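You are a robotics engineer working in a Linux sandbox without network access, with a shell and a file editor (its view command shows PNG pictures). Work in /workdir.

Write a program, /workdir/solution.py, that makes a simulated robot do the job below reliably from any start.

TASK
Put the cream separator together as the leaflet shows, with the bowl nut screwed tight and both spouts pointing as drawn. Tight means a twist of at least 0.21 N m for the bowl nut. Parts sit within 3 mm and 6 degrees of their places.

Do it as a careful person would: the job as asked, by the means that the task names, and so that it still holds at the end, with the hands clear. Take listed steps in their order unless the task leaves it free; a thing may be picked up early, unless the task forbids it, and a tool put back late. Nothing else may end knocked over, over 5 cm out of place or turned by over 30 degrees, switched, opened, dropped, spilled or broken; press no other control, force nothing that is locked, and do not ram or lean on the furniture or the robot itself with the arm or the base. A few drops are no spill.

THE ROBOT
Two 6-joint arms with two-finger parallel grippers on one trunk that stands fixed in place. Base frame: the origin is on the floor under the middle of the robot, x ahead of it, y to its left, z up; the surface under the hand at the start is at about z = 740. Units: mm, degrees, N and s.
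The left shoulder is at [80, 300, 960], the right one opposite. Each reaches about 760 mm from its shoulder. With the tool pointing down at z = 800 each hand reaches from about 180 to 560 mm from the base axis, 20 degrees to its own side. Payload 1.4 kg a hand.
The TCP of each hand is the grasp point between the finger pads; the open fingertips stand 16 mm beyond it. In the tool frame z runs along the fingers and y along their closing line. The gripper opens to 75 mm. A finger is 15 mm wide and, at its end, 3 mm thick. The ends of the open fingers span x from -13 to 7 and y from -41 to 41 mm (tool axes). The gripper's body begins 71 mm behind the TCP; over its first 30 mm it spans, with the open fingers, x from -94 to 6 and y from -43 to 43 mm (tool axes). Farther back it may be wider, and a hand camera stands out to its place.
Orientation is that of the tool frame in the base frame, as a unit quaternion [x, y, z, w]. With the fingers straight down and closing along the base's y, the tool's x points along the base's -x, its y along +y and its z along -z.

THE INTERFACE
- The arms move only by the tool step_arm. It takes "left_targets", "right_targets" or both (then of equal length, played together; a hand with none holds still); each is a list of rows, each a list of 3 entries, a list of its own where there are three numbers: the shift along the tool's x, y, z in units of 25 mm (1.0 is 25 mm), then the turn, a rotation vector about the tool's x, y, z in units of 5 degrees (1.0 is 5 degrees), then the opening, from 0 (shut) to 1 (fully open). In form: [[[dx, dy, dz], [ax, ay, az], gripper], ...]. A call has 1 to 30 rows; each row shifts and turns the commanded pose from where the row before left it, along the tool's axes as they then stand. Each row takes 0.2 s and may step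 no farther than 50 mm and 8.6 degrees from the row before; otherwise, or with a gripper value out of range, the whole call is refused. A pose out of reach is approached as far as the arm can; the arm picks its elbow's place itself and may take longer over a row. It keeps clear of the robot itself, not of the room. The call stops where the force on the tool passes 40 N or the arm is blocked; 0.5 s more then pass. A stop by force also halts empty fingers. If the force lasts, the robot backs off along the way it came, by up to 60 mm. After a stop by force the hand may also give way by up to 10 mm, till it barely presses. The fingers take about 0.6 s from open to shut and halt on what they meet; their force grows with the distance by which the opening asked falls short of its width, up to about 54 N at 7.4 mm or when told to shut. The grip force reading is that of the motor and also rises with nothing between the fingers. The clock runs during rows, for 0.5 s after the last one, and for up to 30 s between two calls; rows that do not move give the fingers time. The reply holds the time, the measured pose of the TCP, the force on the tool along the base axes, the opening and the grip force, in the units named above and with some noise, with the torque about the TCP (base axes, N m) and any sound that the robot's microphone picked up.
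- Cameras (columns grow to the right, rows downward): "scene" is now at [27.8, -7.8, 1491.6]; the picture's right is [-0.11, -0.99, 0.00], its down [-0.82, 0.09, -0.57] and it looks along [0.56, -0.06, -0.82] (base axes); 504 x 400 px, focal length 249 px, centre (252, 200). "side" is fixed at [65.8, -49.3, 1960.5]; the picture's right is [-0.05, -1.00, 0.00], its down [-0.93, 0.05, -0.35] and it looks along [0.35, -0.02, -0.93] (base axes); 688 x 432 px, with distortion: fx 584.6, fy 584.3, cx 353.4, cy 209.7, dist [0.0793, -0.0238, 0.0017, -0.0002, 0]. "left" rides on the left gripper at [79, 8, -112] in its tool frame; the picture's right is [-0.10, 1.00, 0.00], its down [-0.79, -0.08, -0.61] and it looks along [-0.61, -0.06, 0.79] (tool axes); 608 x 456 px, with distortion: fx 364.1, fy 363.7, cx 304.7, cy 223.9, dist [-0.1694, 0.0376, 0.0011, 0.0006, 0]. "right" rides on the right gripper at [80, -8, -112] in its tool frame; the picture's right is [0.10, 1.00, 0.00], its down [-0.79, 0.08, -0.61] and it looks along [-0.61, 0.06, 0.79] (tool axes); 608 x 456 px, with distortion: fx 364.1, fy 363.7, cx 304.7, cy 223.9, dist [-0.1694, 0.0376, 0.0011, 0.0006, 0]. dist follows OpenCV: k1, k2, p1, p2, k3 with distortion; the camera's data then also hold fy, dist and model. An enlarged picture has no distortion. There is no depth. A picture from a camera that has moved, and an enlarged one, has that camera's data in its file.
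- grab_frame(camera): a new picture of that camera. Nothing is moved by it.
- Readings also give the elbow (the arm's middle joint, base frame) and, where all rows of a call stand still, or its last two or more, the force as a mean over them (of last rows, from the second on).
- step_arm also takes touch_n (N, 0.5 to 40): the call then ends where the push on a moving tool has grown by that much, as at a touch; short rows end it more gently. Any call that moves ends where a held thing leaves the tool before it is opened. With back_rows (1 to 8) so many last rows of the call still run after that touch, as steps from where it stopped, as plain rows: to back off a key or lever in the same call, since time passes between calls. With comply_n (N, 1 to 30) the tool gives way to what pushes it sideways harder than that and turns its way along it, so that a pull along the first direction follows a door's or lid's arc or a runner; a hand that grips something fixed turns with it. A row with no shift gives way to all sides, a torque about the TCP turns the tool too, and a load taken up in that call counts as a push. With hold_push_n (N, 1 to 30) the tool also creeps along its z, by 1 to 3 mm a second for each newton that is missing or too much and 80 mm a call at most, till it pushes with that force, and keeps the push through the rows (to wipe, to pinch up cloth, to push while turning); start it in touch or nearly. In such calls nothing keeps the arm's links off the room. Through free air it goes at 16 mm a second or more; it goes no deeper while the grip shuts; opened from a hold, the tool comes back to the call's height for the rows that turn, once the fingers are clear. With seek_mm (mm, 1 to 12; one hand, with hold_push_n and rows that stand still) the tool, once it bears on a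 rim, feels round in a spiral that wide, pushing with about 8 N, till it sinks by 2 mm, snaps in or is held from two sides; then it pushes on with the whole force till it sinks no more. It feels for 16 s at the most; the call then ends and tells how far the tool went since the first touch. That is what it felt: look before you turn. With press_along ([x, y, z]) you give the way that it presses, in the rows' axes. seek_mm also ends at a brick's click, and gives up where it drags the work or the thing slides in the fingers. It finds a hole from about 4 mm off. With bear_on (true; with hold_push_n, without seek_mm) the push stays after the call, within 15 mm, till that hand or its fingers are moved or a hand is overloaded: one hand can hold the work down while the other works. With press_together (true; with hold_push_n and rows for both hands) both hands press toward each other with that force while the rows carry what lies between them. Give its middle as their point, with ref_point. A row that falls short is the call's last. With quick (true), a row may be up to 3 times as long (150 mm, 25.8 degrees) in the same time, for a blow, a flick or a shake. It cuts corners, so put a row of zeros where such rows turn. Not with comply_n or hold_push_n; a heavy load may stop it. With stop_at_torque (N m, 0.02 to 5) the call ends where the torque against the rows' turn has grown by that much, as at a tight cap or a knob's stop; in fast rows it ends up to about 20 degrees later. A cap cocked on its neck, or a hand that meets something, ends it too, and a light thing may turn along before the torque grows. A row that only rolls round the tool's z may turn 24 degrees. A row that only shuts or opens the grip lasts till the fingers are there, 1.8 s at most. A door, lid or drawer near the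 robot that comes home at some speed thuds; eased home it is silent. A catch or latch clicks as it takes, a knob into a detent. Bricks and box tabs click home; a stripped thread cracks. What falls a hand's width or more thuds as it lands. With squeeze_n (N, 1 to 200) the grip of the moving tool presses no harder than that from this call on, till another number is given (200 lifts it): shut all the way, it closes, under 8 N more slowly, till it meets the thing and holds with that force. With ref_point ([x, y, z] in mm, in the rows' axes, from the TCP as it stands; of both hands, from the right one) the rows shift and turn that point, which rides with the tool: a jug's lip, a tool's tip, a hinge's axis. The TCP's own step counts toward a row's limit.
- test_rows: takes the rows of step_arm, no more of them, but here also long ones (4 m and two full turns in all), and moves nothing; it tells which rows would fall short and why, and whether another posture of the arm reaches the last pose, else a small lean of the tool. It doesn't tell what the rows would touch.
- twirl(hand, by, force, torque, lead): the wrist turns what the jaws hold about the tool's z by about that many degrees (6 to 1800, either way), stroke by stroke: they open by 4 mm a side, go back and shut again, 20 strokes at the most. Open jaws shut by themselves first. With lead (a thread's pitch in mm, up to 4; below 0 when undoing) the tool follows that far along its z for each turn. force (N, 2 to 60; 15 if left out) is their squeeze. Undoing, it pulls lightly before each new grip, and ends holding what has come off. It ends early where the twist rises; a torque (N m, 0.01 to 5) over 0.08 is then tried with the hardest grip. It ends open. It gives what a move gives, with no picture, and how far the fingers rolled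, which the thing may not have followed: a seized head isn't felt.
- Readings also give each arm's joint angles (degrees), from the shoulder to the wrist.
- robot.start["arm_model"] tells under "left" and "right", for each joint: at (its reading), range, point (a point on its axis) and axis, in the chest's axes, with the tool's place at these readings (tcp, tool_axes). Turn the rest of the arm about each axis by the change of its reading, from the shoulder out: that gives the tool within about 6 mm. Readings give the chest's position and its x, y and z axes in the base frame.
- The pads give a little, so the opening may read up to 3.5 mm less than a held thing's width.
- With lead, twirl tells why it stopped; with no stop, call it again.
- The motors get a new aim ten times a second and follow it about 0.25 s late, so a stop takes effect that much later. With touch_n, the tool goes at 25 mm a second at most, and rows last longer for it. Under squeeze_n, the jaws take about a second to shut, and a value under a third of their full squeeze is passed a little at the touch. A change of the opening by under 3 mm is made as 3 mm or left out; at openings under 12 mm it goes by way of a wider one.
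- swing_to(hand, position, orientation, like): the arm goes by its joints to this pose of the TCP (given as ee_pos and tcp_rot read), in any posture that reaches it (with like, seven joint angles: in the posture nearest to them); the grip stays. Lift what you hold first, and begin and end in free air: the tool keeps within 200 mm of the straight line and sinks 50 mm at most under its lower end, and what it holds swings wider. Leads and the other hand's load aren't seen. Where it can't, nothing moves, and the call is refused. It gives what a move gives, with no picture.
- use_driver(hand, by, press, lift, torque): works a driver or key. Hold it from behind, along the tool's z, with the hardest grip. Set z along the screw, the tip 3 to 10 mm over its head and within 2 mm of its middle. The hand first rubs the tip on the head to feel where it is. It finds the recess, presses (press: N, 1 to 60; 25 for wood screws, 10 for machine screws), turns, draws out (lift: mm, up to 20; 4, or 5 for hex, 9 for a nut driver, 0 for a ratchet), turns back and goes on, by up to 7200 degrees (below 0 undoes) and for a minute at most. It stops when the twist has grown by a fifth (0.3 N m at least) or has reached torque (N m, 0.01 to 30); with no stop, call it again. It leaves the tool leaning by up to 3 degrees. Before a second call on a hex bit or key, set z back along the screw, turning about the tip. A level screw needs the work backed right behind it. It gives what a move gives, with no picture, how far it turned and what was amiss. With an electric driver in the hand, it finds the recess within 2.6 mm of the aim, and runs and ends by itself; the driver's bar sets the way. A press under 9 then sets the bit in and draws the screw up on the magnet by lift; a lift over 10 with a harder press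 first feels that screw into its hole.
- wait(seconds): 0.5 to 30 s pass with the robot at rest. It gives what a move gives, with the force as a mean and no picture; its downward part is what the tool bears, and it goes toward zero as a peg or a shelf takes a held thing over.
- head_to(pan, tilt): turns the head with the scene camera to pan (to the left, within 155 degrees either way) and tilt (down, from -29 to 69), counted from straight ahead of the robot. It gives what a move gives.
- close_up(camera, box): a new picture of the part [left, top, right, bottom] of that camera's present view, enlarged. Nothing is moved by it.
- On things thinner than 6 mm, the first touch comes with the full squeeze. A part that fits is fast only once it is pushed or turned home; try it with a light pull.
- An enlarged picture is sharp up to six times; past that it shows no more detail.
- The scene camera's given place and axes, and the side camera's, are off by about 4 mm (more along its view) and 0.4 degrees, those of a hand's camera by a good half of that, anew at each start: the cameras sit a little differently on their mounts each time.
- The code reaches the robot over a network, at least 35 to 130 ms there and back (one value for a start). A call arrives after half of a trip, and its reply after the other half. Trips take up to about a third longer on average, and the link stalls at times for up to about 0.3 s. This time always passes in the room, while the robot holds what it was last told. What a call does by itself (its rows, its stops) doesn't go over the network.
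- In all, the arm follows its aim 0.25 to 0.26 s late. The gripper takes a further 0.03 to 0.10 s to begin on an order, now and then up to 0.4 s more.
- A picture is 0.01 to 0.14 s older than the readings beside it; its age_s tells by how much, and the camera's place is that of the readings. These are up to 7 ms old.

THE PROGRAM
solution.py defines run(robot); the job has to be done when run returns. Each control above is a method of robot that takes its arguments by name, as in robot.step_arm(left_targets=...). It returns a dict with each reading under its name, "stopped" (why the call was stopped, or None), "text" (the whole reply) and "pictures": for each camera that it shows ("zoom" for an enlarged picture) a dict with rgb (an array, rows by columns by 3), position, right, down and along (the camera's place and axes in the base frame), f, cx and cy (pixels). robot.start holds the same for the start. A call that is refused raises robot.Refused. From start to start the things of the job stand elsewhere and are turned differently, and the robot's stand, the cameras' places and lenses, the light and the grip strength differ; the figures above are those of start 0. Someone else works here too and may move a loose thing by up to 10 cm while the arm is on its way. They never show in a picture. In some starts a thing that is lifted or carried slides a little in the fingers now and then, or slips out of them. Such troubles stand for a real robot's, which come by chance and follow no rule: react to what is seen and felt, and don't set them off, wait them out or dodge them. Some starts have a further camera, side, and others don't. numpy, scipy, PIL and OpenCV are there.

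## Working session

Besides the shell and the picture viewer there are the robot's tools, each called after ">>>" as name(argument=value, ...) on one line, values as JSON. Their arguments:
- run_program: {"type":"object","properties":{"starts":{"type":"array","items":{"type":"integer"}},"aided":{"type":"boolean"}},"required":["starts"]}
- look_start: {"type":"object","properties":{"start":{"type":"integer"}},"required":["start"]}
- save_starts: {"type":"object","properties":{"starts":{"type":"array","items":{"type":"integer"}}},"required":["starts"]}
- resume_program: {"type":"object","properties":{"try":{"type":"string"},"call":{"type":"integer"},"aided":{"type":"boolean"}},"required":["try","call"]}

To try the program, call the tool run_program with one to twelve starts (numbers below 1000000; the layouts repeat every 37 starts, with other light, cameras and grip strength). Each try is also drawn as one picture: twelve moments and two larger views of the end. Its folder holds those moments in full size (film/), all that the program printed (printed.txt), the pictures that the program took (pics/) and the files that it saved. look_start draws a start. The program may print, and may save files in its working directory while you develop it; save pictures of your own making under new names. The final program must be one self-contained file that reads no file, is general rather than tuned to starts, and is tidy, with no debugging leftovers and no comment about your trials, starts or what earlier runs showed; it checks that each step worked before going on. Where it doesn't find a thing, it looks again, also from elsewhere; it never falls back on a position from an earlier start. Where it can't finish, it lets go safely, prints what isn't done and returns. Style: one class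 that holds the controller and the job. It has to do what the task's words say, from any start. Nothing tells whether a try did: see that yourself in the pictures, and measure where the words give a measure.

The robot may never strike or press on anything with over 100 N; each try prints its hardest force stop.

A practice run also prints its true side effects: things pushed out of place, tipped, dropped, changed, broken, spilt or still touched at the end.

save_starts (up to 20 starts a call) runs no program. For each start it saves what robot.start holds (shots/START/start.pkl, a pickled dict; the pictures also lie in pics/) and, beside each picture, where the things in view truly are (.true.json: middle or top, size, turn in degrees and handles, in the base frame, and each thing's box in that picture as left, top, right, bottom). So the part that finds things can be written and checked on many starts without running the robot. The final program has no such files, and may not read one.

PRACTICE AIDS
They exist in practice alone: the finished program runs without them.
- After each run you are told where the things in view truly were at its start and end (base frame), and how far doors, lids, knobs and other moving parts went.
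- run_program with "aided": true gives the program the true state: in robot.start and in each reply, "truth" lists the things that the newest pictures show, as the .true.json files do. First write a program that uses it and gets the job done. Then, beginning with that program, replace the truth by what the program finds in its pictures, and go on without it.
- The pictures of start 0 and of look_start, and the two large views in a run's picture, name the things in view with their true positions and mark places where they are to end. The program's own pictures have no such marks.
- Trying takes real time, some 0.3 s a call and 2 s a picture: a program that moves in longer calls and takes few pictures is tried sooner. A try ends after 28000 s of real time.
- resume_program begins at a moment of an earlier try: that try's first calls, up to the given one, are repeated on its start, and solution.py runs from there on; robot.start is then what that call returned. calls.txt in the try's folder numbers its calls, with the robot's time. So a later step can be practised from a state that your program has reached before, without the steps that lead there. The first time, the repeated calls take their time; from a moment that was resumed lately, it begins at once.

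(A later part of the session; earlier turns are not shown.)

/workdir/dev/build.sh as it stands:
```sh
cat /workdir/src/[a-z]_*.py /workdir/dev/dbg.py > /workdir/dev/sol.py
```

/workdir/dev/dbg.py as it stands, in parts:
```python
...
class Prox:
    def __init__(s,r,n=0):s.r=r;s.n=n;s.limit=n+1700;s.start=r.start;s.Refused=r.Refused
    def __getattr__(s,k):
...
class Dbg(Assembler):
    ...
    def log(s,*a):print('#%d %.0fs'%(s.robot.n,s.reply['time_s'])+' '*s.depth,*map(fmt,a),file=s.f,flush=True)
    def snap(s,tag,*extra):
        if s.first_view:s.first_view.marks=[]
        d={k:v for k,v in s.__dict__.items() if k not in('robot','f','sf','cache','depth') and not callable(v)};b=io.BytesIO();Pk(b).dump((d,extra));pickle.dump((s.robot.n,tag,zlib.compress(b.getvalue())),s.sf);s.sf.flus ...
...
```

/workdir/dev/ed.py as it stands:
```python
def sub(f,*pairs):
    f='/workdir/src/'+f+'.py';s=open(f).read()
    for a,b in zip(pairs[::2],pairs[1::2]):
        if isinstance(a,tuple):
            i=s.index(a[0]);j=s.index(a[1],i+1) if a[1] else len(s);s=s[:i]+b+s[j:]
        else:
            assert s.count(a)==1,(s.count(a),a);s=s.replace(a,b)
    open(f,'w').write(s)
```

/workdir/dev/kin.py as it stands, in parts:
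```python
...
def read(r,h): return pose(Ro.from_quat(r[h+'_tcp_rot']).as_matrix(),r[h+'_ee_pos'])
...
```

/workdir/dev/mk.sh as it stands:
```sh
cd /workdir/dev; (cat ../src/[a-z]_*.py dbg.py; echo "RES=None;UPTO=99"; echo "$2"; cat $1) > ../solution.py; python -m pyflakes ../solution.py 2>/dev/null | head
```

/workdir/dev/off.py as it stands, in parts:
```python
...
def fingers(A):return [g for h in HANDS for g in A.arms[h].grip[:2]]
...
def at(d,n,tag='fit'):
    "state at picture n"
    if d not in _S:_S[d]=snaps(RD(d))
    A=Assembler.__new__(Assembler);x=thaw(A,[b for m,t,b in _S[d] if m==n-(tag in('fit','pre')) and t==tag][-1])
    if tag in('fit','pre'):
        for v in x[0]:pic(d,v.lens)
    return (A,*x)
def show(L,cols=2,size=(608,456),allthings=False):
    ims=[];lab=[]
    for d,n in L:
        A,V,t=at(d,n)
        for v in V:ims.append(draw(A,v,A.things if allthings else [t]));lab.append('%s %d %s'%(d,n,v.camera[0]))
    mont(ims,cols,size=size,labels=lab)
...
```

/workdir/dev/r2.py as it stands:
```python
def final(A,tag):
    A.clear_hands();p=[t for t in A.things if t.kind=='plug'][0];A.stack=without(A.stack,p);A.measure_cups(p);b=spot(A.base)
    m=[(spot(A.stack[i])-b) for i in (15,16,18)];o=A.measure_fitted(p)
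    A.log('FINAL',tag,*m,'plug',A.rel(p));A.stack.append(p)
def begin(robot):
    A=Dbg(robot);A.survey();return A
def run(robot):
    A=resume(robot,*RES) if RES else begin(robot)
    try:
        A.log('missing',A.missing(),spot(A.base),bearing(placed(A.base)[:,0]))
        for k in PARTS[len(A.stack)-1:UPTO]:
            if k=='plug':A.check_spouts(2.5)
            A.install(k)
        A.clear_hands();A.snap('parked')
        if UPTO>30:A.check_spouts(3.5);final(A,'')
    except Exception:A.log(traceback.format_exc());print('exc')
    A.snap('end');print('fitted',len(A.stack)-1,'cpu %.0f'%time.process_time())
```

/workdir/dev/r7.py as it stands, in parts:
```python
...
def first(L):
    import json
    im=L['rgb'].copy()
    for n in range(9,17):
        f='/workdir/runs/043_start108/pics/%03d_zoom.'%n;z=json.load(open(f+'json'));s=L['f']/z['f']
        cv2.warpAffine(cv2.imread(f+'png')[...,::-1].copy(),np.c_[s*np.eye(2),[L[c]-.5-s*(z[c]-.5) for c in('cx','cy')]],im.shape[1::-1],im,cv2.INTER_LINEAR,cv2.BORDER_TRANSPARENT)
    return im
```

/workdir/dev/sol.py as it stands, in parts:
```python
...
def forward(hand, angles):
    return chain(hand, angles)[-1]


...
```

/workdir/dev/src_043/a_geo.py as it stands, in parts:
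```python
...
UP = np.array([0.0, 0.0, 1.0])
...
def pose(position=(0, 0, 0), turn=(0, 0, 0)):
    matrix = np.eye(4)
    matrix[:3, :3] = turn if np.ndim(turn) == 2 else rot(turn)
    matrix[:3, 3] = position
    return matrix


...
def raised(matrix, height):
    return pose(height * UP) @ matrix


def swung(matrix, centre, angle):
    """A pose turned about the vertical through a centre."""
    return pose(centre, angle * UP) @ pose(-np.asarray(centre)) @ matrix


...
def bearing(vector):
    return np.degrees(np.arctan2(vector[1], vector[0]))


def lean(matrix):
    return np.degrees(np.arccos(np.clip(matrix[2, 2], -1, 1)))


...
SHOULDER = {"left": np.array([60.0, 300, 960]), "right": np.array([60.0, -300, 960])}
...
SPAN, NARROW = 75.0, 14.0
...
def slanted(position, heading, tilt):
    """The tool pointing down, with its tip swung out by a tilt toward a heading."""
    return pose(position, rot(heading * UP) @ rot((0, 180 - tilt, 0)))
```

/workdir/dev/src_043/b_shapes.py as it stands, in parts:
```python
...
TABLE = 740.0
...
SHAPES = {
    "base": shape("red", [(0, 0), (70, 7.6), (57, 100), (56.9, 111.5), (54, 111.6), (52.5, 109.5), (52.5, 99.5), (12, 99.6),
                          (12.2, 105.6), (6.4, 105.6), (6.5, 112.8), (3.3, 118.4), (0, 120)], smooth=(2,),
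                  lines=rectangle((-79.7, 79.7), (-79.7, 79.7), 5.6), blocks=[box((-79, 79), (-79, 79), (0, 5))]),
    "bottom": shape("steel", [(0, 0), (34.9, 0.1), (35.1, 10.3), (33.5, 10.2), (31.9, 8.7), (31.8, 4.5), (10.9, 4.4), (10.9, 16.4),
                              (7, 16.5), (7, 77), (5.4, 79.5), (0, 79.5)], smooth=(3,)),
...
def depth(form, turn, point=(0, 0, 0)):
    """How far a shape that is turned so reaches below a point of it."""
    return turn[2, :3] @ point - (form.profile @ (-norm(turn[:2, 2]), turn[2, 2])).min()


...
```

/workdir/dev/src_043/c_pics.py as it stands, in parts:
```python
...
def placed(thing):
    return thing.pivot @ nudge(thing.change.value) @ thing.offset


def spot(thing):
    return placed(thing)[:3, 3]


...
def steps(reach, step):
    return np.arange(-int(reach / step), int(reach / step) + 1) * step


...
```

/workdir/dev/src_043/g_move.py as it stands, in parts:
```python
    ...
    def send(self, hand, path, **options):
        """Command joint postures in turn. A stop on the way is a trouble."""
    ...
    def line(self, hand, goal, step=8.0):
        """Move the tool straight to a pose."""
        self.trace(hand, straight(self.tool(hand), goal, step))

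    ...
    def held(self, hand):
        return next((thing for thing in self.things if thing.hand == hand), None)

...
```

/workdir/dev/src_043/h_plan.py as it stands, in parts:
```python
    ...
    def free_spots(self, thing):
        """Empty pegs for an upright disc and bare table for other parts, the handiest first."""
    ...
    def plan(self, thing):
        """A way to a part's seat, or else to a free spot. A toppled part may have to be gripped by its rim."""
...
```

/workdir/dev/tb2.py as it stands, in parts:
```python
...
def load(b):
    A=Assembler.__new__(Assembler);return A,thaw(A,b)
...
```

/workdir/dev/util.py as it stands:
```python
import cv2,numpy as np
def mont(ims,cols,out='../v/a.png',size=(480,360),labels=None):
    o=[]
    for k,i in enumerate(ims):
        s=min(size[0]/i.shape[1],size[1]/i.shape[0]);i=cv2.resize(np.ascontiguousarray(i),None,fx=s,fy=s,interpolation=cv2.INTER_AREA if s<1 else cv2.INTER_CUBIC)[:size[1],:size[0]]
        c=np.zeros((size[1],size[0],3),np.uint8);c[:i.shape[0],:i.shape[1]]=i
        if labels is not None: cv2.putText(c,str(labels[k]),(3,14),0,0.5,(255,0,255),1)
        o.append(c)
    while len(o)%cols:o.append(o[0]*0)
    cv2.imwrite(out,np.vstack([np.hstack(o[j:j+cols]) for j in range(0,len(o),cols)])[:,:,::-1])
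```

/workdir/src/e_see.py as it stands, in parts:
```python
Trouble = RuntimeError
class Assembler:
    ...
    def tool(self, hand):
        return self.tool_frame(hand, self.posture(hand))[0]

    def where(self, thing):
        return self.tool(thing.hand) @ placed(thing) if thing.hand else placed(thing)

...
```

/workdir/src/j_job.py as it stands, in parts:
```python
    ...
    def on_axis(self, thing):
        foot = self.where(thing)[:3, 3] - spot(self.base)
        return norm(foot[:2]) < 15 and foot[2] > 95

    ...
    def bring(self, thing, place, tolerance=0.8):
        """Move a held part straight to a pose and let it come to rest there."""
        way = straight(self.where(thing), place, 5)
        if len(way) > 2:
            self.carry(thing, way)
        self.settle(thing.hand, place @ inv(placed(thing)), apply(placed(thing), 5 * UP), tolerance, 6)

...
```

```bash
cd /workdir/dev; sh lg.sh 044_start108 191 224 150; sed -n 12,125p ../src/h_plan.py; python - <<'E'
from off import *
d='044_start108'
show([(d,n) for n in (194,209,213,219,224)],4,(480,360))
E
```

```text
#191 work_fingers right 14.00 -> 14.50
#193 see disc pic194 0.66 [-170. -171.4 26.2] lean [0.8 -31.1] d [4.3 4. -0. ] 3
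#200 settle 6 [-2.8 2.4 -3.6] [0.5 0.7 -0.4]
#204 settle 3 [-0.3 -0.5 0.3] [-0.2 -0.1 0.1]
#206 work_fingers left 0 18 -> 51.30
#208 see disc pic209 0.52 [-170.9 -168.3 58. ] lean [0.3 -36.4] d [0.1 2.4 6.6] 6
#208 put_on disc l t45 s0 h-90 y61 c6.0
#209 align disc l t45 s0 h-90 y61 c6.0 188
#212 stack [-1. 0.1 -1.3] [0.6 -0.8 -0.6]
#212 see disc pic213 0.55 0.24 [-1.6 -3.9 186.8] lean [0.7 0.3] d [-0.4 0.6 -0.1] 1
#215 settle 3 [-0.3 -0.6 -0.2] [0.1 0. -0.2]
#215 align disc l t45 s0 h-90 y61 c6.0 160
#218 stack [-0.2 0.3 -0.5] [-0.4 0.2 -0.2]
#218 see disc pic219 0.49 0.51 [11.9 -6.1 178.3] lean [2.9 -0.7] d [6.1 -3.2 2.3] 5
#221 settle 2 [-4.7 1.9 -10.3] [1.6 2.4 -0.2]
#223 stack [1.5 -0.4 2.7] [0.6 -0.3 0.3]
#223 see disc pic224 0.63 0.68 [5.5 -2.6 173.3] lean [32.1 -14.4] d [-0.8 -0.3 0.3] 41
#223 !! align ('a pose is out of reach')
#223 recover disc
#224 put_on disc l t45 s0 h-90 y61 c6.0
#224 align disc l t45 s0 h-90 y61 c6.0 160
        heading = thing.way.heading
        return 0 if heading is None else wrap(yaw(placed(self.base)) + heading - yaw(self.where(thing)))

    def goal(self, thing, plan, height=None):
        """The pose in which a plan leaves a part on the stack, or the same at another height over the table."""
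        foot = self.seat(thing.kind) + thing.way.drop * UP
        return pose(np.r_[foot[:2], TABLE + height] if height else foot, yaw(plan.place) * UP)

    def effort(self, hand, tools):
        """How awkward the poses are for the arm, and its postures there."""
        path = []
        for tool in tools:
            path.append(self.solve(hand, tool))
            if path[-1] is None or room(path[-1]) < 0 or path[-1][2] > 60 or spare_reach(path[-1]) < 2:
                return np.inf, path
        return max((angles[5] / 70) ** 2 + 2 * np.exp(-room(angles) / 5) + 4 * np.exp(-spare_reach(angles) / 15) for angles in path), path

    def crowding(self, path, hand, thing, least):
        """How tight the hand's room is at these postures, with its fingers open round a part."""
        gap = self.clearance(hand, path, thing.way.opening, ignore=[thing]).min()
        bulky = thing.kind in POINTED or lean(placed(thing)) > 10
        if gap < least or bulky and self.clearance(hand, path, thing.way.opening).min() < least - 4:
            return np.inf
        return 5 * np.exp((least - gap) / 6)

    def takes(self, thing, hand, tilt, side, cramped):
        """The headings from which a hand reaches a part where it is."""
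        for heading in range(-180, 180, 5 if cramped else 10):
            tool = grasp(thing.way, placed(thing), heading, tilt, side)
            shallow, slope = sunk(thing.way, tool), abs(tool[2, 1])
            if shallow < 6.5 and slope < 0.4:
                effort, path = self.effort(hand, approach(thing.way, tool, cramped))
                stale = sum((old.hand, old.side) == (hand, side) and abs(old.heading - heading) < 25 for old in self.tried)
                if effort < np.inf:
                    yield Record(cost=effort + shallow + 6 * slope + 1.5 * stale, heading=heading, path=path, tool=inv(placed(thing)) @ tool)

    def puts(self, thing, hand, tilt, side, foot, fitting):
        """The poses in which a hand can let go of a part at a foot. A toppled one may be left tipped or lying."""
        turn, safe, tips = fitting * self.amiss(thing), safe_tip(thing.form), [0]
        if not fitting and lean(placed(thing)) > 40:
            tips = [0, safe / 3, 2 * safe / 3, safe] * int(safe > 0) + [LYING.get(thing.kind, 90)]
        for tip, heading in product(tips, range(-180, 180, 10)):
            place = tipped(thing.form, foot, heading, np.copysign(tip, tilt))
            tool = grasp(thing.way, place, heading + turn, tilt, side)
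            fall = sunk(thing.way, tool)
            effort, path = self.effort(hand, delivery(thing.way, raised(tool, fall), foot, fitting))
            if tip >= 90:
                effort += 25 + 20 * abs(place[:3, 2] @ unit((foot - SHOULDER[hand]) * (1, 1, 0)) + 0.35)
            if effort < np.inf and fall < 50:
                yield Record(cost=effort + tip / 20 + fall / 5, heading=heading, path=path, place=place @ pose(turn=turn * UP))

    def options(self, thing, foot, fitting, cramped):
        """The pairs of a take and a put with the same grasp, and their costs so far."""
        way, facing = thing.way, yaw(placed(thing))
        first, last = way.tilts if fitting else (-180, 175) if lean(placed(thing)) > 40 else (-15, way.tilts[1])
        tilts = [tilt for tilt in range(first, last + 1, 5) if way.wall or closes(way, tilt)]
        for hand, tilt, side in product(HANDS, tilts, (1, -1) if way.wall else (0,)):
            takes = list(self.takes(thing, hand, tilt, side, cramped))
            for put, take in product(self.puts(thing, hand, tilt, side, foot, fitting) if takes else (), takes):
                amiss = fitting and way.heading is not None and abs(wrap(put.heading - take.heading))
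                yield Record(cost=take.cost + put.cost + min(((tilt - 20) / 20) ** 2, 6.5) + 5 * (amiss > 0) + amiss / 30,
                             hand=hand, tilt=tilt, side=side, heading=take.heading, tool=take.tool, fitting=fitting, cramped=cramped,
                             place=put.place @ pose(turn=(facing + put.heading - take.heading) * UP), paths=(take.path, put.path))

    def best_option(self, thing, free_spot=None):
        """The best way to take a part to its seat, or else to a free spot where it can be gripped anew."""
        fitting = free_spot is None
        foot = self.seat(thing.kind) + thing.way.drop * UP if fitting else free_spot
        for cramped in (False, True):
            best, tight = Record(cost=np.inf), {}
            for option in sorted(self.options(thing, foot, fitting, cramped), key=lambda option: option.cost):
                if option.cost > best.cost - 0.5:
                    break
                for path, least in zip(option.paths, (-2 if cramped else 2, -4 if fitting else 0)):
                    if id(path) not in tight and option.cost < np.inf:
                        tight[id(path)] = self.crowding(path, option.hand, thing, least)
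                    option.cost += tight.get(id(path), 0)
                best = min(best, option, key=lambda option: option.cost)
            if best.cost < np.inf:
                return best
        return None

    def free_spots(self, thing):
        """Empty pegs for an upright disc and bare table for other parts, the handiest first."""
        if thing.kind == "disc" and lean(self.where(thing)) <= 40:
            spots = [foot for rack in self.things if rack.kind == "rack" for foot in apply(placed(rack), PEGS + PERCH["disc"] * UP)]
            others, margin = self.loose(), 5
        else:
            spots = apply(placed(self.base), grid(range(-140, 141, 40), range(-400, 401, 40), [0]))
            others, margin = without(self.things, thing), 50
        spots = [foot for foot in spots if all(
            distance(other.form, apply(inv(placed(other)), [foot + 10 * UP])) > thing.form.radius + margin for other in others)]
        return sorted(spots, key=lambda foot: norm(abs(foot[:2]) - (440, 230)) + 0.3 * norm(foot - self.where(thing)[:3, 3]))

    def plan(self, thing):
        """A way to a part's seat, or else to a free spot. A toppled part may have to be gripped by its rim."""
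        thing.way, known = HANDLING[thing.kind], placed(thing)
        ways = [thing.way, by_rim(thing.way)] if lean(known) > 40 and thing.kind in RIMS else [thing.way]
        plan = self.best_option(thing)
        for way, foot in [] if plan else product(ways, self.free_spots(thing)[:8]):
            thing.way = way
            self.believe(thing, pose(foot, yaw(known) * UP))
            onward = lean(known) > 40 or self.best_option(thing)
            self.believe(thing, known)
            plan = onward and self.best_option(thing, foot)
            if plan:
                break
        if not plan:
            self.forget(thing)
            raise Trouble("there is no way to grip it")
        return plan

    def revise(self, thing, plan):
        """Keep a plan within reach of a part that has shifted in the fingers: turn it otherwise, or set it aside."""
pic? 044_start108 194
pic? 044_start108 209
pic? 044_start108 212
pic? 044_start108 213
pic? 044_start108 218
pic? 044_start108 219
pic? 044_start108 223
pic? 044_start108 224
```

View /workdir/v/a.png

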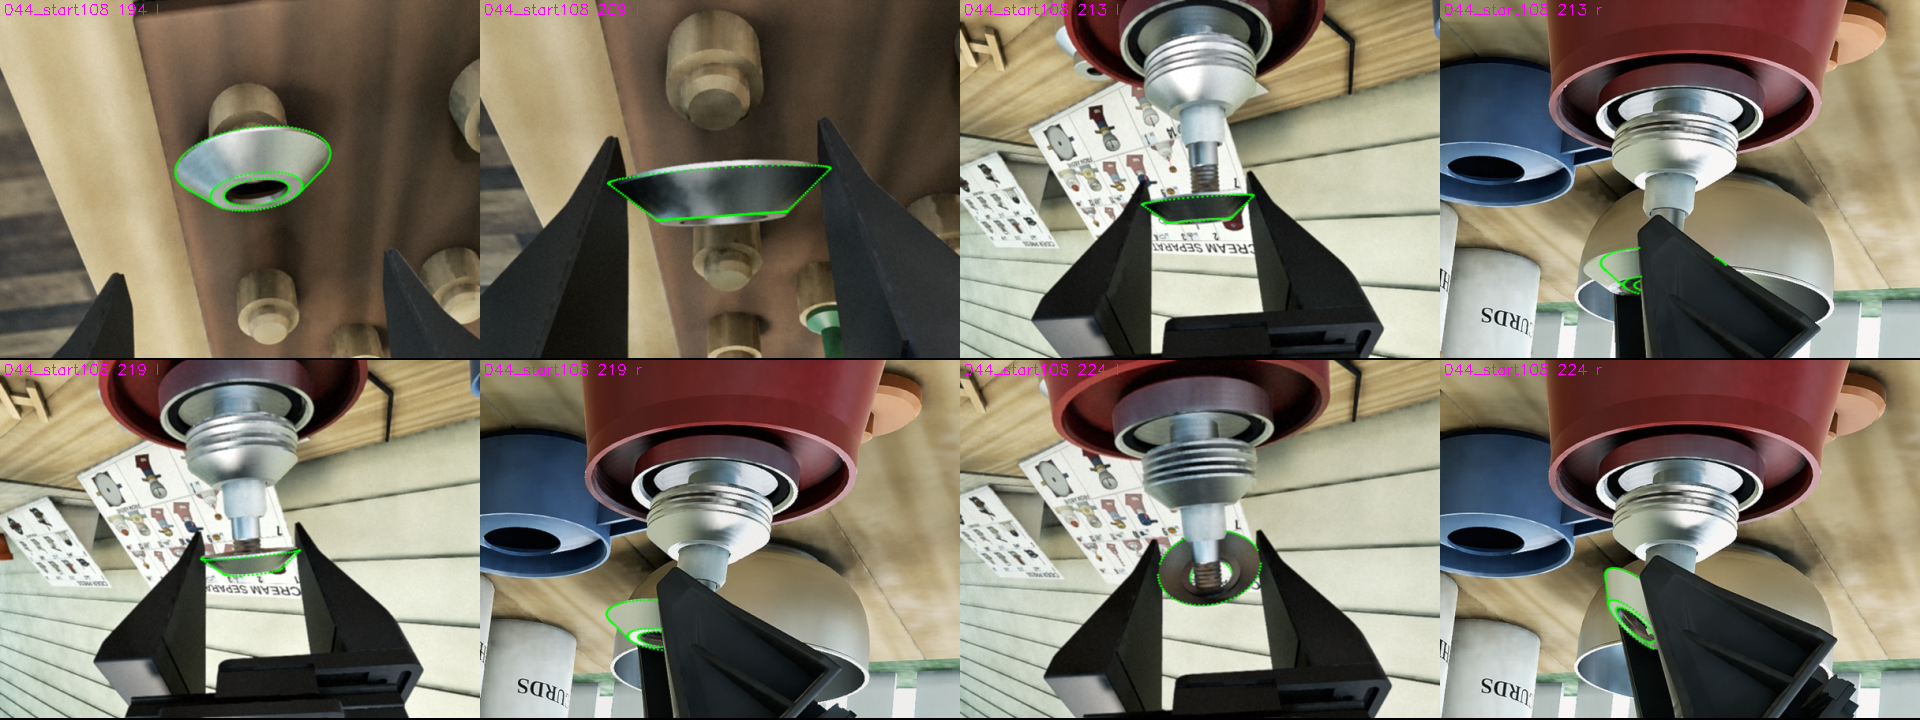

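```bash
cd /workdir/dev; sed -n 124,150p ../src/h_plan.py; sed -n 83,96p ../src/g_move.py; sed -n 119,145p ../src/g_move.py; python - <<'E'
import pickle
from sol import *
np.set_printoptions(precision=1,suppress=True,linewidth=200)
f=open('../runs/044_start108/send.pkl','rb')
while 1:
    r=pickle.load(f)
    if r[0]>222:break
    if r[0]>=209:print(r[0],r[1],forward(r[2],r[7])[:3,3],r[7],r[6][-1]-r[7],r[8],r[9],r[10])
E
```

```text
    def revise(self, thing, plan):
        """Keep a plan within reach of a part that has shifted in the fingers: turn it otherwise, or set it aside."""
        others = [] if self.on_axis(thing) else [(pose(foot), False) for foot in self.free_spots(thing)[:8]]
        for (place, fitting), turn in product([(plan.place, plan.fitting)] + others, sorted(steps(180, 10), key=abs)):
            place = swung(place, place[:3, 3], turn)
            path = [self.solve(thing.hand, tool) for tool in delivery(thing.way, place @ inv(placed(thing)), place[:3, 3], fitting)]
            if all(angles is not None for angles in path) and self.clearance(thing.hand, path, thing.way.opening).min() > -9:
                plan.place, plan.fitting = place, fitting
                return

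    def handiest(self, opening, variants, poses):
        """The hand and the variant whose poses are the easiest to reach and the clearest of all else."""
        def cost(pair):
            effort, path = self.effort(pair[0], poses(pair[1]))
            return effort if effort == np.inf else effort + np.exp(-self.clearance(pair[0], path, opening) / 3).sum()

        return min(product(HANDS, variants), key=cost)
    def trace(self, hand, tools):
        path = [self.solve(hand, tool) for tool in tools]
        if any(angles is None for angles in path):
            raise Trouble("a pose is out of reach")
        self.follow(hand, path)

    def line(self, hand, goal, step=8.0):
        """Move the tool straight to a pose."""
        self.trace(hand, straight(self.tool(hand), goal, step))

    def carry(self, thing, places):
        """Move a held part through poses, the first of them its present one."""
        self.trace(thing.hand, [place @ inv(placed(thing)) for place in places])

    def route(self, hand, goal):
        """A path to a posture that rises clear of everything, stepping aside at either end where something is overhead."""
        arm = self.arms[hand]

        def path(rise, *sidesteps):
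            ends = [shifted(hand, end, shift) for end, shift in zip((arm.angles, goal), sidesteps)]
            return paced(hand, [arm.angles, ends[0], *(lifted(hand, end, *rise) for end in ends), ends[1], goal])

        @cache
        def cost(choice):
            gaps = self.clearance(hand, path(*choice), max(arm.opening, self.reply[hand + "_opening"]), self.held(hand))
            return len(gaps) + ((40 - gaps) ** 3).sum() / 300 + ((15 - gaps).clip(0) ** 2).sum() + 2 * norm(choice[1:], axis=1).sum()

        choice = (RISES[0], SIDESTEPS[0], SIDESTEPS[0])
        for index, variants in ((0, RISES), (1, SIDESTEPS), (2, SIDESTEPS), (0, RISES)):
            choice = min(((*choice[:index], variant, *choice[index + 1:]) for variant in variants), key=cost)
        return path(*choice)

    def travel(self, hand, goal):
        if goal is None:
            raise Trouble("a pose is out of reach")
        arm, path = self.arms[hand], self.route(hand, goal)
        arm.slack = self.fresh_slack()
        self.follow(hand, path)
        if self.held(hand) is None:
            arm.command = arm.angles + np.clip(arm.command - arm.angles, -STICTION - 0.3, STICTION + 0.3)

209 put_on [497.7  22.3 955.8] [-32.2  19.9  11.1 -84.8  -0.3   0.9] [ 0.2  0.9  0.1 -0.1 -0.6  0.6] [-0.6, 0.5, 1.1] [0.03, 0.03, -0.01] 51.3
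210 align [498.7  22.2 937.6] [-32.2  21.3  13.5 -88.7  -0.3   0.9] [ 0.1  0.7  0.3 -0.1 -0.6  0.6] [-0.4, 0.7, 0.9] [0.03, 0.01, 0.0] 51.3
213 align [499.9  23.4 937.1] [-32.1  21.3  14.  -89.5   0.1   1. ] [ 0.2 -0.6  0.2  0.4 -0.3  0.5] [1.2, -1.5, -0.2] [0.0, 0.02, -0.01] 51.3
214 align [500.5  27.1 936. ] [-31.9  21.2  14.2 -89.3   0.7   1. ] [ 0.1 -0.9  0.3  0.2 -0.4  0.5] [1.2, -0.4, 0.0] [0.03, -0.03, -0.04] 51.3
215 align [500.3  26.1 939.4] [-32.   20.8  14.2 -89.3   0.7   1. ] [-0.  -0.8  0.3  0.2 -0.5  0.5] [1.9, -1.0, -0.8] [0.0, -0.01, 0.01] 51.3
216 align [505.3  22.6 927.6] [-32.   22.2  17.  -96.1   0.6   1. ] [-0.1  1.4  0.9  0.7 -0.3  0.6] [-0.2, 0.9, 2.4] [0.0, 0.05, -0.02] 51.3
219 align [502.1  24.6 924.3] [ -32.3   20.7   25.2 -108.9    1.2    0.4] [-0.3  0.6  1.6  3.1 -0.1  0.3] [-0.4, 0.3, 2.6] [0.02, 0.0, 0.04] 51.1
220 align [496.7  25.6 921.4] [ -32.6   20.1   26.4 -108.9    1.6    0.4] [-0.3  1.1  1.3  5.1 -0.2  0.3] [0.8, -0.7, 4.2] [-0.02, 0.05, -0.01] 51.1
221 align [496.5  25.6 919.9] [ -32.6   20.3   26.6 -109.4    1.6    0.4] [-0.4  2.6  1.1  7.1 -0.2  0.3] [-0.2, 0.3, 6.8] [0.04, 0.04, -0.02] 51.1
```

```bash
cd /workdir/dev; grep -n "^def depth" -A8 ../src/*.py | cut -d- -f3-; grep -n "^def slanted" -A6 ../src/*.py | cut -d- -f3-;  grep -n "^def lifted" -A14 ../src/*.py | cut -d- -f3-; python - <<'E'
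from ed import sub
sub('h_plan',
('    def free_spots(self, thing):','            spots = [foot for rack'),'''    def free_spots(self, thing, toppled=False):
        """Empty pegs for an upright disc and bare table for other parts, the handiest first."""
        if thing.kind == "disc" and lean(self.where(thing)) <= 40 and not toppled:
''',
('    def revise(self, thing, plan):','            place = swung(place, place[:3, 3], turn)'),'''    def resting_places(self, thing):
        """The poses in which a held part may be set aside: upright, or else as it hangs in the fingers."""
        yield from map(pose, self.free_spots(thing)[:8])
        for foot in self.free_spots(thing, True)[:8]:
            place = slanted(foot, bearing(foot - SHOULDER[thing.hand]), 25) @ placed(thing)
            yield pose(foot - place[:3, 3] + depth(thing.form, place) * UP) @ place

    def revise(self, thing, plan):
        """Keep a plan within reach of a part that has shifted in the fingers: turn it otherwise, or set it aside."""
        aims = [(plan.place, plan.fitting)] if self.setbacks < 3 else []
        if not self.on_axis(thing) or self.setbacks and self.where(thing)[2, 3] > TABLE + thing.way.stops[0]:
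            aims += [(place, False) for place in self.resting_places(thing)]
        for (place, fitting), turn in product(aims, sorted(steps(180, 10), key=abs)):
''')
sub('e_see','self.tried, self.inspected, self.arrived = [], [], False','self.tried, self.inspected, self.arrived, self.setbacks = [], [], False, 0')
sub('j_job','''        self.arrived = self.on_axis(thing)
''','''        self.arrived, self.setbacks = self.on_axis(thing), 0
''',
'''            self.bring(thing, place)
            if lean(seen) < 4''','''            if norm((seen - place)[:2, 3]) > 6:
                self.bring(thing, raised(place, max(0, (seen - place)[2, 3] + 4)))
            self.bring(thing, place)
            if lean(seen) < 4''',
'''            self.revise(thing, plan)
            seen, place''','''            self.revise(thing, plan)
            if not plan.fitting:
                raise Trouble("it has shifted in the fingers")
            seen, place''',
'''HANDLING[kind].opening, SPAN))
''','''HANDLING[kind].opening, SPAN))
                elif self.on_axis(thing):
                    with suppress(Trouble):
                        self.line(hand, raised(self.tool(hand), max(1, TABLE + thing.way.stops[0] - 10 - self.where(thing)[2, 3])), 6)
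''',
'''                trouble = error
''','''                trouble, self.setbacks = error, self.setbacks + 1
''')
E
python - <<'E'
import pickle
f=open('../runs/044_start108/snap.pkl','rb');o=[]
try:
  while 1:o.append(pickle.load(f)[:2])
except Exception:print([x for x in o if x[1]=='install'])
E
sed -n '1p;189p;190p' ../runs/044_start108/calls.txt; wc -l ../runs/044_start108/calls.txt
```

```text
../src/b_shapes.py:110:def depth(form, turn, point=(0, 0, 0)):
    """How far a shape that is turned so reaches below a point of it."""
    return turn[2, :3] @ point - (form.profile @ (-norm(turn[:2, 2]), turn[2, 2])).min()


def attitudes(kind):
    """Turns that cover all the ways in which a kind of part can lie, most finely those on its side."""
    tips = [(tip, 23) for tip in range(0, 91 if kind in ("ring", "nut") else 181, 15)] + [(LYING.get(kind, 90), 59)]
    if kind in POINTED:
../src/a_geo.py:240:def slanted(position, heading, tilt):
    """The tool pointing down, with its tip swung out by a tilt toward a heading."""
    return pose(position, rot(heading * UP) @ rot((0, 180 - tilt, 0)))
../src/a_geo.py:201:def lifted(hand, angles, height, stiffness):
    """A like posture with the tool at least so high, drawn in or, the less the stiffer, tipped up as needed."""
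    tool, outward = forward(hand, angles), rot(angles[0] * UP)
    for pull, tip in sorted(product(range(0, 250, 30), range(0, 50, 8)), key=lambda pair: pair[0] + stiffness * pair[1]):
        position = tool[:3, 3] + max(0, height - tool[2, 3]) * UP - pull * outward[:, 0]
        higher = inverse(hand, pose(position, rot(-tip * outward[:, 1]) @ tool[:3, :3]))
        if as_easy(higher, angles):
            return higher
    return angles


def shifted(hand, angles, shift):
    """A like posture with the tool shifted, if there is one."""
    other = inverse(hand, pose(shift) @ forward(hand, angles))
    return other if as_easy(other, angles) else angles
[(60, 'install'), (149, 'install'), (189, 'install')]
1 4.1 s step_arm
189 372.1 s step_arm
190 372.8 s step_arm
610 ../runs/044_start108/calls.txt
```

```bash
cd /workdir/dev; cat > mid.txt <<'E'
_rs=resume
def resume(*a):
    A=_rs(*a);T=A.tried;A.setbacks=0;n=A.next_part
    def f(k):
        del A.next_part;A.tried=T
        if FAIL:raise Trouble('test')
        return n(k)
    A.next_part=f;return A
E
sh mk.sh r2.py "UPTO=9;FAIL=1;RES=('044_start108',223)
$(cat mid.txt)"; python -m py_compile ../solution.py; sed -n '584,592p' ../runs/044_start108/calls.txt
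```

```text
584 1009.5 s step_arm
585 1009.6 s close_up
586 1009.7 s close_up
587 1013.3 s step_arm
588 1014.1 s step_arm
589 1014.9 s step_arm
590 1014.9 s close_up
591 1015.0 s close_up
592 1019.2 s step_arm
```

>>> resume_program(try="044_start108", call=591, aided=true)

```text
start 108: the program ran to its end; ended at 2048 s after 441 calls; force stops 0; side effects: sep disc7 on the floor; picture: runs/045_start108/film.png
truly, at the start (base frame, mm): bowl bottom middle [551.0, -392.0, 780.0], turned 53.0 degrees; rubber ring middle [514.0, -242.0, 751.0], turned -62.0 degrees; distributor cone middle [399.0, -508.0, 759.0], turned 77.0 degrees; cone disc middle [327.0, -137.0, 768.0], turned -90.0 degrees; cone disc middle [327.0, -219.0, 768.0], turned -90.0 degrees; cone disc middle [327.0, -301.0, 768.0], turned -90.0 degrees; cone disc middle [327.0, -383.0, 768.0], turned -90.0 degrees; cone disc middle [409.0, -137.0, 768.0], turned -90.0 degrees; cone disc middle [409.0, -219.0, 768.0], turned -90.0 degrees; cone disc middle [409.0, -383.0, 768.0], turned -90.0 degrees; necked disc middle [409.0, -301.0, 773.0], turned -90.0 degrees; bowl hood middle [552.0, -110.0, 769.0], turned 22.0 degrees; milk spout middle [648.0, 198.0, 769.0], turned 179.0 degrees; cream spout middle [343.0, 431.0, 757.0], turned 174.0 degrees; float chamber middle [343.0, 251.0, 761.0], turned 40.0 degrees; float middle [479.0, 178.0, 753.0], turned -158.0 degrees
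truly, at the end (base frame, mm): bowl bottom middle [364.0, 74.0, 762.0], turned 55.0 degrees; rubber ring middle [375.0, 69.0, 752.0], turned 72.0 degrees; distributor cone middle [379.0, 67.0, 756.0], turned -27.0 degrees; cone disc middle [481.0, 345.0, 745.0], turned -54.0 degrees; cone disc middle [292.0, 114.0, 748.0], turned 174.0 degrees; cone disc middle [292.0, 113.0, 745.0], turned -141.0 degrees; cone disc middle [500.0, 31.0, 845.0], turned -91.0 degrees; cone disc middle [391.0, 63.0, 750.0], turned -143.0 degrees; cone disc middle [406.0, 60.0, 754.0], turned -174.0 degrees; cone disc middle [170.0, 284.0, 5.0], turned 21.0 degrees; necked disc middle [410.0, -301.0, 773.0], turned -91.0 degrees; bowl hood middle [552.0, -110.0, 769.0], turned 22.0 degrees; milk spout middle [648.0, 198.0, 769.0], turned 179.0 degrees; cream spout middle [343.0, 431.0, 757.0], turned 174.0 degrees; float chamber middle [343.0, 251.0, 761.0], turned 40.0 degrees; float middle [479.0, 178.0, 753.0], turned -158.0 degrees
exc
fitted 8 cpu 691
```

```bash
cd /workdir/dev; grep -v "stack \[\| at \[\|settle" ../runs/045_start108/log.txt | cut -c1-150 | head -90
```

```text
#223 1015s missing [] [495.   33.2 740. ] -0.44
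#223 1015s install disc
#223 1015s  recover disc
#225 1017s  put_on disc l t45 s0 h-90 y61 c6.0
#225 1017s   align disc l t45 s0 h-90 y61 c6.0 160
#227 1017s      see disc pic228 0.63 0.63 [ -2.    0.7 173.4] lean [ 38. -18.] d [ 1.9 -1.3 -0.4] 5
#227 1017s    !! align RuntimeError('a pose is out of reach')
#227 1017s  recover disc
#229 1022s  set_aside disc l t45 s0 h-90 y96 c6.0 relay [477.2 313.3 765.3] lean 78
#230 1028s   TEXT ['heard: thud']
#231 1028s     see disc pic232 0.72 [-20.4 276.5  71.6] lean [56.2  6.2] d [-2.1  0.1  1.4] 2
#232 1030s   lower disc [477.2 313.3 769.8]
#237 1034s   lower -> True
#237 1034s   let_go disc
#238 1035s    work_fingers left 66 -> 66.00
#240 1038s  search disc
#242 1043s   work_fingers left 14.00 -> 13.80
#251 1043s     tumble pic244 0.43 [347.5  75.2 767.1] lean 75 dir -45 cpu 3
#251 1043s     tumble pic244 0.47 [379.6  65.7 757.7] lean 27 dir -39 cpu 3
#251 1043s     tumble pic244 0.35 [313.5  97.5 765. ] lean 105 dir 151 cpu 4
#251 1043s     tumble pic244 0.79 [285.6 116.8 753. ] lean 180 dir 39 cpu 3
#251 1043s     tumble pic244 0.74 [516.1 333.3 745.6] lean 178 dir 47 cpu 3
#251 1043s     tumble pic244 0.38 [415.1  61.7 770.7] lean 61 dir 9 cpu 4
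#251 1043s   inspect pic244 disc
#255 1074s      tumble pic256 0.82 [287.8 118.1 744.7] lean 179 dir -91 cpu 8
#255 1074s  plan disc -> r t30 s0 h30 y-0 c5.7
#255 1074s  grip disc r t30 s0 h30 y-0 c5.7
#258 1090s     see disc pic259 0.82 [-173.7 -410.1   23.2] lean [0. 0.] d [1.  1.4 0.2] 0
#263 1097s   work_fingers right 0 18 -> 51.10
#265 1098s     see disc pic266 0.73 [-174.1 -410.1   52. ] lean [-0.2 -0.1] d [-0.4 -0.   0.2] 0
#265 1098s  put_on disc r t30 s0 h30 y-0 c5.7
#266 1105s   align disc r t30 s0 h30 y-0 c5.7 188
#268 1105s      see disc pic269 0.55 0.68 [  2.4  -1.9 193.8] lean [0.1 0.9] d [ 0.1  0.4 -0.5] 1
#270 1108s   align disc r t30 s0 h30 y-0 c5.7 160
#273 1110s      see disc pic274 0.58 0.71 [  1.5   1.  161.5] lean [-0.2 -0.8] d [ 0.2  0.2 -0. ] 1
#277 1115s   lower disc [495.   33.2 883.5]
#283 1120s   lower -> True
#283 1120s   let_go disc
#284 1121s    work_fingers right 66 -> 66.00
#288 1124s     see disc pic289 0.13 0.00 [ -0.7  -0.8 145. ] lean [0.9 1.2]
#288 1124s   !! accept RuntimeError('it is not where it was expected')
#288 1124s  accept disc -> EXC
#288 1124s  recover disc
#289 1125s   work_fingers right 66.00 -> 66.00
#290 1127s  search disc
#292 1132s   work_fingers right 14.00 -> 14.50
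#294 1132s     see disc pic295 0.11 0.13 [  0.8  -0.1 144.5] lean [-0.5 -0.5]
#303 1132s     tumble pic296 0.43 [347.4  75.1 767.1] lean 75 dir -45 cpu 3
#303 1132s     tumble pic296 0.43 [379.4  65.5 757.7] lean 27 dir -40 cpu 3
#303 1132s     tumble pic296 0.35 [313.5  97.6 765. ] lean 105 dir 150 cpu 4
#303 1132s     tumble pic296 0.12 [287.8 117.8 753.8] lean 138 dir 25 cpu 4
#303 1132s     tumble pic296 0.74 [516.2 333.3 745.6] lean 178 dir 49 cpu 4
#303 1132s     tumble pic296 0.40 [429.4  42.5 761.5] lean 136 dir 169 cpu 4
#303 1132s   inspect pic296 disc
#307 1166s      tumble pic308 0.80 [517.2 333.6 742.8] lean 179 dir 113 cpu 10
#307 1166s  plan disc -> l t-130 s0 h170 y-37 c50.9 relay [477.2 308.4 766. ] lean 90
#307 1166s  grip disc l t-130 s0 h170 y-37 c50.9 relay [477.2 308.4 766. ] lean 90
#309 1183s     see disc pic310 0.68 [ 22.1 300.3  10.4] lean [0.8 0.2] d [-0.1 -0.1  0.2] 2
#317 1192s   work_fingers left 0 18 -> 50.40
#319 1194s     see disc pic320 0.46 [ 21.5 300.7  34.4] lean [0.1 0.9] d [ 0.6  0.5 -0.1] 1
#319 1194s  set_aside disc l t-130 s0 h170 y-37 c50.9 relay [477.2 308.4 766. ] lean 90
#322 1204s     see disc pic323 0.39 [-18.2 276.8  68.9] lean [-0.2 57.2] d [ 0.  -0.1  1.7] 3
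#328 1210s   lower disc [477.2 308.4 770.5]
#334 1214s   lower -> True
#334 1214s   let_go disc
#335 1215s    work_fingers left 66 -> 66.50
#337 1218s  search disc
#339 1224s   work_fingers left 14.00 -> 14.30
#348 1224s     tumble pic341 0.43 [347.4  75.1 767. ] lean 75 dir -45 cpu 3
#348 1224s     tumble pic341 0.43 [379.4  65.5 757.7] lean 27 dir -40 cpu 3
#348 1224s     tumble pic341 0.36 [332.8  81.1 764.4] lean 108 dir -39 cpu 3
#348 1224s     tumble pic341 0.12 [287.8 117.8 753.8] lean 138 dir 25 cpu 4
#348 1224s     tumble pic341 0.72 [480.1 345.6 745.8] lean 178 dir 40 cpu 4
#348 1224s     tumble pic341 0.40 [429.3  42.5 761.6] lean 136 dir 169 cpu 4
#348 1224s   inspect pic341 disc
#352 1255s      tumble pic353 0.81 [481.  345.7 742.9] lean 178 dir 35 cpu 9
#352 1255s  plan disc -> l t-130 s0 h70 y31 c50.8 relay [477.2 308.4 766. ] lean 90
#352 1255s  grip disc l t-130 s0 h70 y31 c50.8 relay [477.2 308.4 766. ] lean 90
#354 1271s     see disc pic355 0.62 [-14.4 313.1  10.3] lean [ 0.6 -0.1] d [-0.2  0.6  0.1] 1
#360 1279s   work_fingers left 0 18 -> 50.60
#362 1281s     see disc pic363 0.47 [-11.7 311.5  40.3] lean [-8.  -0.2] d [ 4.4 -1.2  4.2] 8
#362 1281s  set_aside disc l t-130 s0 h70 y31 c50.8 relay [477.2 308.4 766. ] lean 90
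#364 1288s     see disc pic365 0.42 [-16.2 282.2  63.9] lean [-2.3 57.1] d [ 0.6  6.4 -5. ] 4
#366 1291s   lower disc [477.2 308.4 770.5]
#372 1296s   lower -> True
#372 1296s   let_go disc
#373 1296s    work_fingers left 66 -> 65.50
#375 1300s  search disc
#377 1305s   work_fingers left 14.00 -> 14.50
#386 1305s     tumble pic379 0.43 [347.4  75.1 767. ] lean 75 dir -45 cpu 4
```

```bash
cd /workdir/dev; python - <<'E'
from off import *
import pickle
np.set_printoptions(precision=1,suppress=True,linewidth=200)
d='045_start108'
A,V,t=at(d,228);t=A.held('left')
f=open('../runs/045_start108/send.pkl','rb')
while 1:
    r=pickle.load(f)
    if r[0]>230:break
    A.arms['left'].angles=r[7];A.cache={}
    print(r[0],r[1],A.where(t)[:3,3]-spot(A.base),r[7],r[6][-1]-r[7],r[8],r[10])
    if r[0]==230:
        for q in r[6][:12]:
            A.arms['left'].angles=q-(r[3]-r[4]);A.cache={};print('   ',A.where(t)[:3,3]-spot(A.base),lean(A.where(t)).round())
print(SHAPES['bottom'].height,SHAPES['disc'].profile)
fs=sorted(glob.glob('../runs/045_start108/pics/*.png'),key=lambda f:int(f.split('/')[-1].split('_')[0]));print([f.split('/')[-1] for f in fs[:8]])
show([(d,228),(d,232)],3,(600,450))
E
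```

```text
pic? 045_start108 227
pic? 045_start108 228
224 recover [  5.9  -2.3 171.9] [ -32.5   20.    25.8 -107.4    1.5    0.4] [-0.5  1.2  0.9  6.4 -0.1  0.3] [-0.1, -0.2, 2.3] 51.1
225 recover [ -2.    0.7 173.4] [ -32.7   18.9   24.1 -101.2    1.6    0.4] [-0.3  0.1  0.4  4.6 -0.2  0.2] [1.4, -1.3, 1.6] 51.1
228 recover [ -4.4   2.  173.7] [ -32.8   18.5   24.  -100.     1.6    0.4] [-0.3 -0.  -0.   4.4 -0.2  0.3] [-0.5, -0.3, 1.2] 51.1
229 recover [-14.5   8.7 175.4] [-32.8  17.2  22.4 -93.3   1.7   0.4] [-0.2 -0.7 -0.9  2.  -0.3  0.2] [0.6, 0.7, -0.1] 51.1
230 set_aside [-19.  277.9  69. ] [  1.3  26.9  21.7 -75.   -0.8  -0.3] [ 0.1  0.8  0.3  0.2 -0.6 -0.2] [-0.6, -0.2, 1.2] 51.1
    [-27.4  10.7 173.8] 52.0
    [-49.   16.2 174.8] 52.0
    [-80.7  26.3 173.6] 52.0
    [-74.7  44.5 180. ] 53.0
    [-58.   72.5 170.9] 58.0
    [-43.3 102.3 170.1] 61.0
    [-31.8 133.4 169.8] 64.0
    [-23.4 165.5 169.9] 68.0
    [-18.3 198.3 170.6] 71.0
    [-16.5 231.3 171.8] 74.0
    [-18.  264.3 173.6] 78.0
    [-17.7 280.3 156.3] 79.0
79.5 [[24.   0. ]
 [26.   0.6]
 [15.4  9.8]
 [10.9  9.8]
 [10.9  8. ]
 [15.   8. ]
 [24.   0. ]]
['640_zoom.png', '643_zoom.png', '644_zoom.png', '648_zoom.png', '660_scene.png', '661_zoom.png', '662_zoom.png', '663_zoom.png']
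pic? 045_start108 227
pic? 045_start108 228
pic? 045_start108 232
```

```bash
cd /workdir/dev; python - <<'E'
from ed import sub
sub('h_plan','''        if not self.on_axis(thing) or self.setbacks and self.where(thing)[2, 3] > TABLE + thing.way.stops[0]:
''','''        foot = self.where(thing)[:3, 3] - spot(self.base)
        if norm(foot[:2]) > 50 or self.setbacks and foot[2] > thing.way.stops[0]:
''')
sub('j_job','''            if norm((seen - place)[:2, 3]) > 6:
                self.bring(thing, raised(place, max(0, (seen - place)[2, 3] + 4)))
''','''            if not plan.fitting or height < thing.way.stops[0] and min(norm((seen - place)[:2, 3]), (seen - place)[2, 3]) > 7:
                raise Trouble("it has been pushed aside")
''','''            if not plan.fitting:
                raise Trouble("it has shifted in the fingers")
''','',
'''                elif self.on_axis(thing):
                    with suppress(Trouble):
                        self.line(hand, raised(self.tool(hand), max(1, TABLE + thing.way.stops[0] - 10 - self.where(thing)[2, 3])), 6)
''','''                elif norm((self.where(thing)[:3, 3] - spot(self.base))[:2]) < 50:
                    self.send(hand, [arm.angles])
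                    with suppress(Trouble):
                        self.line(hand, raised(self.tool(hand), max(1, TABLE + thing.way.stops[0] + 5 - self.where(thing)[2, 3])), 6)
''')
import glob,re,numpy as np
for d in sorted(glob.glob('../runs/03[4789]*/log.txt')):
    t=open(d).read()
    for m in re.finditer(r'#(\d+).* align (\w+) .* (\d+)\n(?:.*(?:stack|tank) \[.*\n)*.*see .*?\[(.*?)\]',t):
        p=np.array(m[4].split(),float)
        if np.hypot(*p[:2])>5.5 and p[2]-int(m[3])>5 and int(m[3]) in(131,160,138,119,171,210,234,255):print(d[8:-8],m[1],m[2],m[3],p)
E
sed -i 's/s.limit=n+1700/s.limit=n+globals().get("LIMIT",1700)/' dbg.py
sh mk.sh r2.py "UPTO=9;FAIL=1;LIMIT=32;RES=('044_start108',223)
$(cat mid.txt)"; python -m py_compile ../solution.py
```

```text
034_start41 344 disc 160 [-222.7 -154.6  419.2]
034_start41 403 disc 160 [  25.7 -160.2  167.2]
034_start41 465 disc 160 [-233.1 -352.8  197.8]
037_start75 783 milk 119 [ -9.2  -8.3 124.3]
038_start75 868 milk 119 [ -4.5  -3.8 128.5]
038_start86 938 tank 234 [-12.1   4.7 241.2]
039_start96 825 milk 119 [ -9.5  -3.4 126. ]
039_start98 857 milk 119 [ -5.1   2.8 124.5]
```

>>> resume_program(try="044_start108", call=591, aided=true)

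```text
start 108: the program ran to its end; ended at 1097 s after 33 calls; force stops 0; side effects: none; picture: runs/046_start108/film.png
truly, at the start (base frame, mm): bowl bottom middle [551.0, -392.0, 780.0], turned 53.0 degrees; rubber ring middle [514.0, -242.0, 751.0], turned -62.0 degrees; distributor cone middle [399.0, -508.0, 759.0], turned 77.0 degrees; cone disc middle [327.0, -137.0, 768.0], turned -90.0 degrees; cone disc middle [327.0, -219.0, 768.0], turned -90.0 degrees; cone disc middle [327.0, -301.0, 768.0], turned -90.0 degrees; cone disc middle [327.0, -383.0, 768.0], turned -90.0 degrees; cone disc middle [409.0, -137.0, 768.0], turned -90.0 degrees; cone disc middle [409.0, -219.0, 768.0], turned -90.0 degrees; cone disc middle [409.0, -383.0, 768.0], turned -90.0 degrees; necked disc middle [409.0, -301.0, 773.0], turned -90.0 degrees; bowl hood middle [552.0, -110.0, 769.0], turned 22.0 degrees; milk spout middle [648.0, 198.0, 769.0], turned 179.0 degrees; cream spout middle [343.0, 431.0, 757.0], turned 174.0 degrees; float chamber middle [343.0, 251.0, 761.0], turned 40.0 degrees; float middle [479.0, 178.0, 753.0], turned -158.0 degrees
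truly, at the end (base frame, mm): bowl bottom middle [500.0, 30.0, 886.0], turned 90.0 degrees; rubber ring middle [500.0, 29.0, 853.0], turned 40.0 degrees; distributor cone middle [500.0, 31.0, 882.0], turned 147.0 degrees; cone disc middle [454.0, 312.0, 745.0], turned -109.0 degrees; cone disc middle [500.0, 30.0, 878.0], turned -49.0 degrees; cone disc middle [500.0, 31.0, 881.0], turned -110.0 degrees; cone disc middle [328.0, -383.0, 768.0], turned -90.0 degrees; cone disc middle [500.0, 31.0, 869.0], turned -71.0 degrees; cone disc middle [500.0, 31.0, 872.0], turned -36.0 degrees; cone disc middle [501.0, 31.0, 875.0], turned -53.0 degrees; necked disc middle [411.0, -301.0, 773.0], turned -91.0 degrees; bowl hood middle [552.0, -110.0, 769.0], turned 22.0 degrees; milk spout middle [648.0, 198.0, 769.0], turned 179.0 degrees; cream spout middle [343.0, 431.0, 757.0], turned 174.0 degrees; float chamber middle [343.0, 251.0, 761.0], turned 40.0 degrees; float middle [479.0, 178.0, 753.0], turned -158.0 degrees
exc
fitted 8 cpu 57
```

```bash
cd /workdir/dev; grep -v " at \[" ../runs/046_start108/log.txt | cut -c1-150 | head -40
```

```text
#223 1015s missing [] [495.   33.2 740. ] -0.44
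#223 1015s install disc
#223 1015s  recover disc
#226 1019s  set_aside disc l t45 s0 h-90 y96 c6.0 relay [477.2 313.3 764.7] lean 73
#228 1025s     see disc pic229 0.65 [-16.  277.9  70.5] lean [55.   5.6] d [-0.4 -0.   0.2] 2
#231 1029s     settle 2 [-0.5 -0.2 -0. ] [ 0.1  0.1 -0.2]
#231 1029s   lower disc [477.2 313.3 769.2]
#236 1033s   lower -> True
#236 1033s   let_go disc
#237 1034s    work_fingers left 66 -> 66.00
#239 1037s  search disc
#241 1042s   work_fingers left 14.00 -> 13.80
#250 1042s     tumble pic243 0.62 [446.1 311.8 751.9] lean 5 dir 40 cpu 5
#250 1042s     tumble pic243 0.25 [ 363.9 -491.5  764.9] lean 64 dir -0 cpu 6
#250 1042s     tumble pic243 0.08 [471.6  32.3 893.6] lean 179 dir -23 cpu 6
#250 1042s     tumble pic243 0.06 [452.3  31.  930. ] lean 116 dir 5 cpu 7
#250 1042s     tumble pic243 0.05 [ 311.6 -114.6  794.6] lean 134 dir -154 cpu 6
#250 1042s     tumble pic243 0.00 [ 395.4 -353.1  801.9] lean 59 dir -20 cpu 6
#250 1042s   inspect pic243 disc
#254 1080s      tumble pic255 0.63 [450.6 314.8 743.2] lean 0 dir 84 cpu 12
#254 1080s  plan disc -> l t25 s0 h10 y-37 c6.9
#254 1080s  grip disc l t25 s0 h10 y-37 c6.9
#256 1097s     see disc pic257 0.67 [-43.6 282.4   0.1] lean [0. 0.] d [0.8 0.8 0.1] 0
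#256 1097s   !! grip Limit()
#256 1097s Traceback (most recent call last):
  File "solution.py", line 2118, in run
    A.install(k)
    ~~~~~~~~~^^^
  File "solution.py", line 2082, in f
    try:r=getattr(Assembler,name)(s,*a,**k);return r
          ~~~~~~~~~~~~~~~~~~~~~~~^^^^^^^^^^
  File "solution.py", line 1945, in install
    self.grip(thing, self.plan(thing))
    ~~~~~~~~~^^^^^^^^^^^^^^^^^^^^^^^^^
  File "solution.py", line 2082, in f
    try:r=getattr(Assembler,name)(s,*a,**k);return r
          ~~~~~~~~~~~~~~~~~~~~~~~^^^^^^^^^^
  File "solution.py", line 1513, in grip
    self.close_in(hand, approach(way, placed(thing) @ plan.tool, plan.cramped), way.point)
    ~~~~~~~~~~~~~^^^^^^^^^^^^^^^^^^^^^^^^^^^^^^^^^^^^^^^^^^^^^^^^^^^^^^^^^^^^^^^^^^^^^^^^^
```

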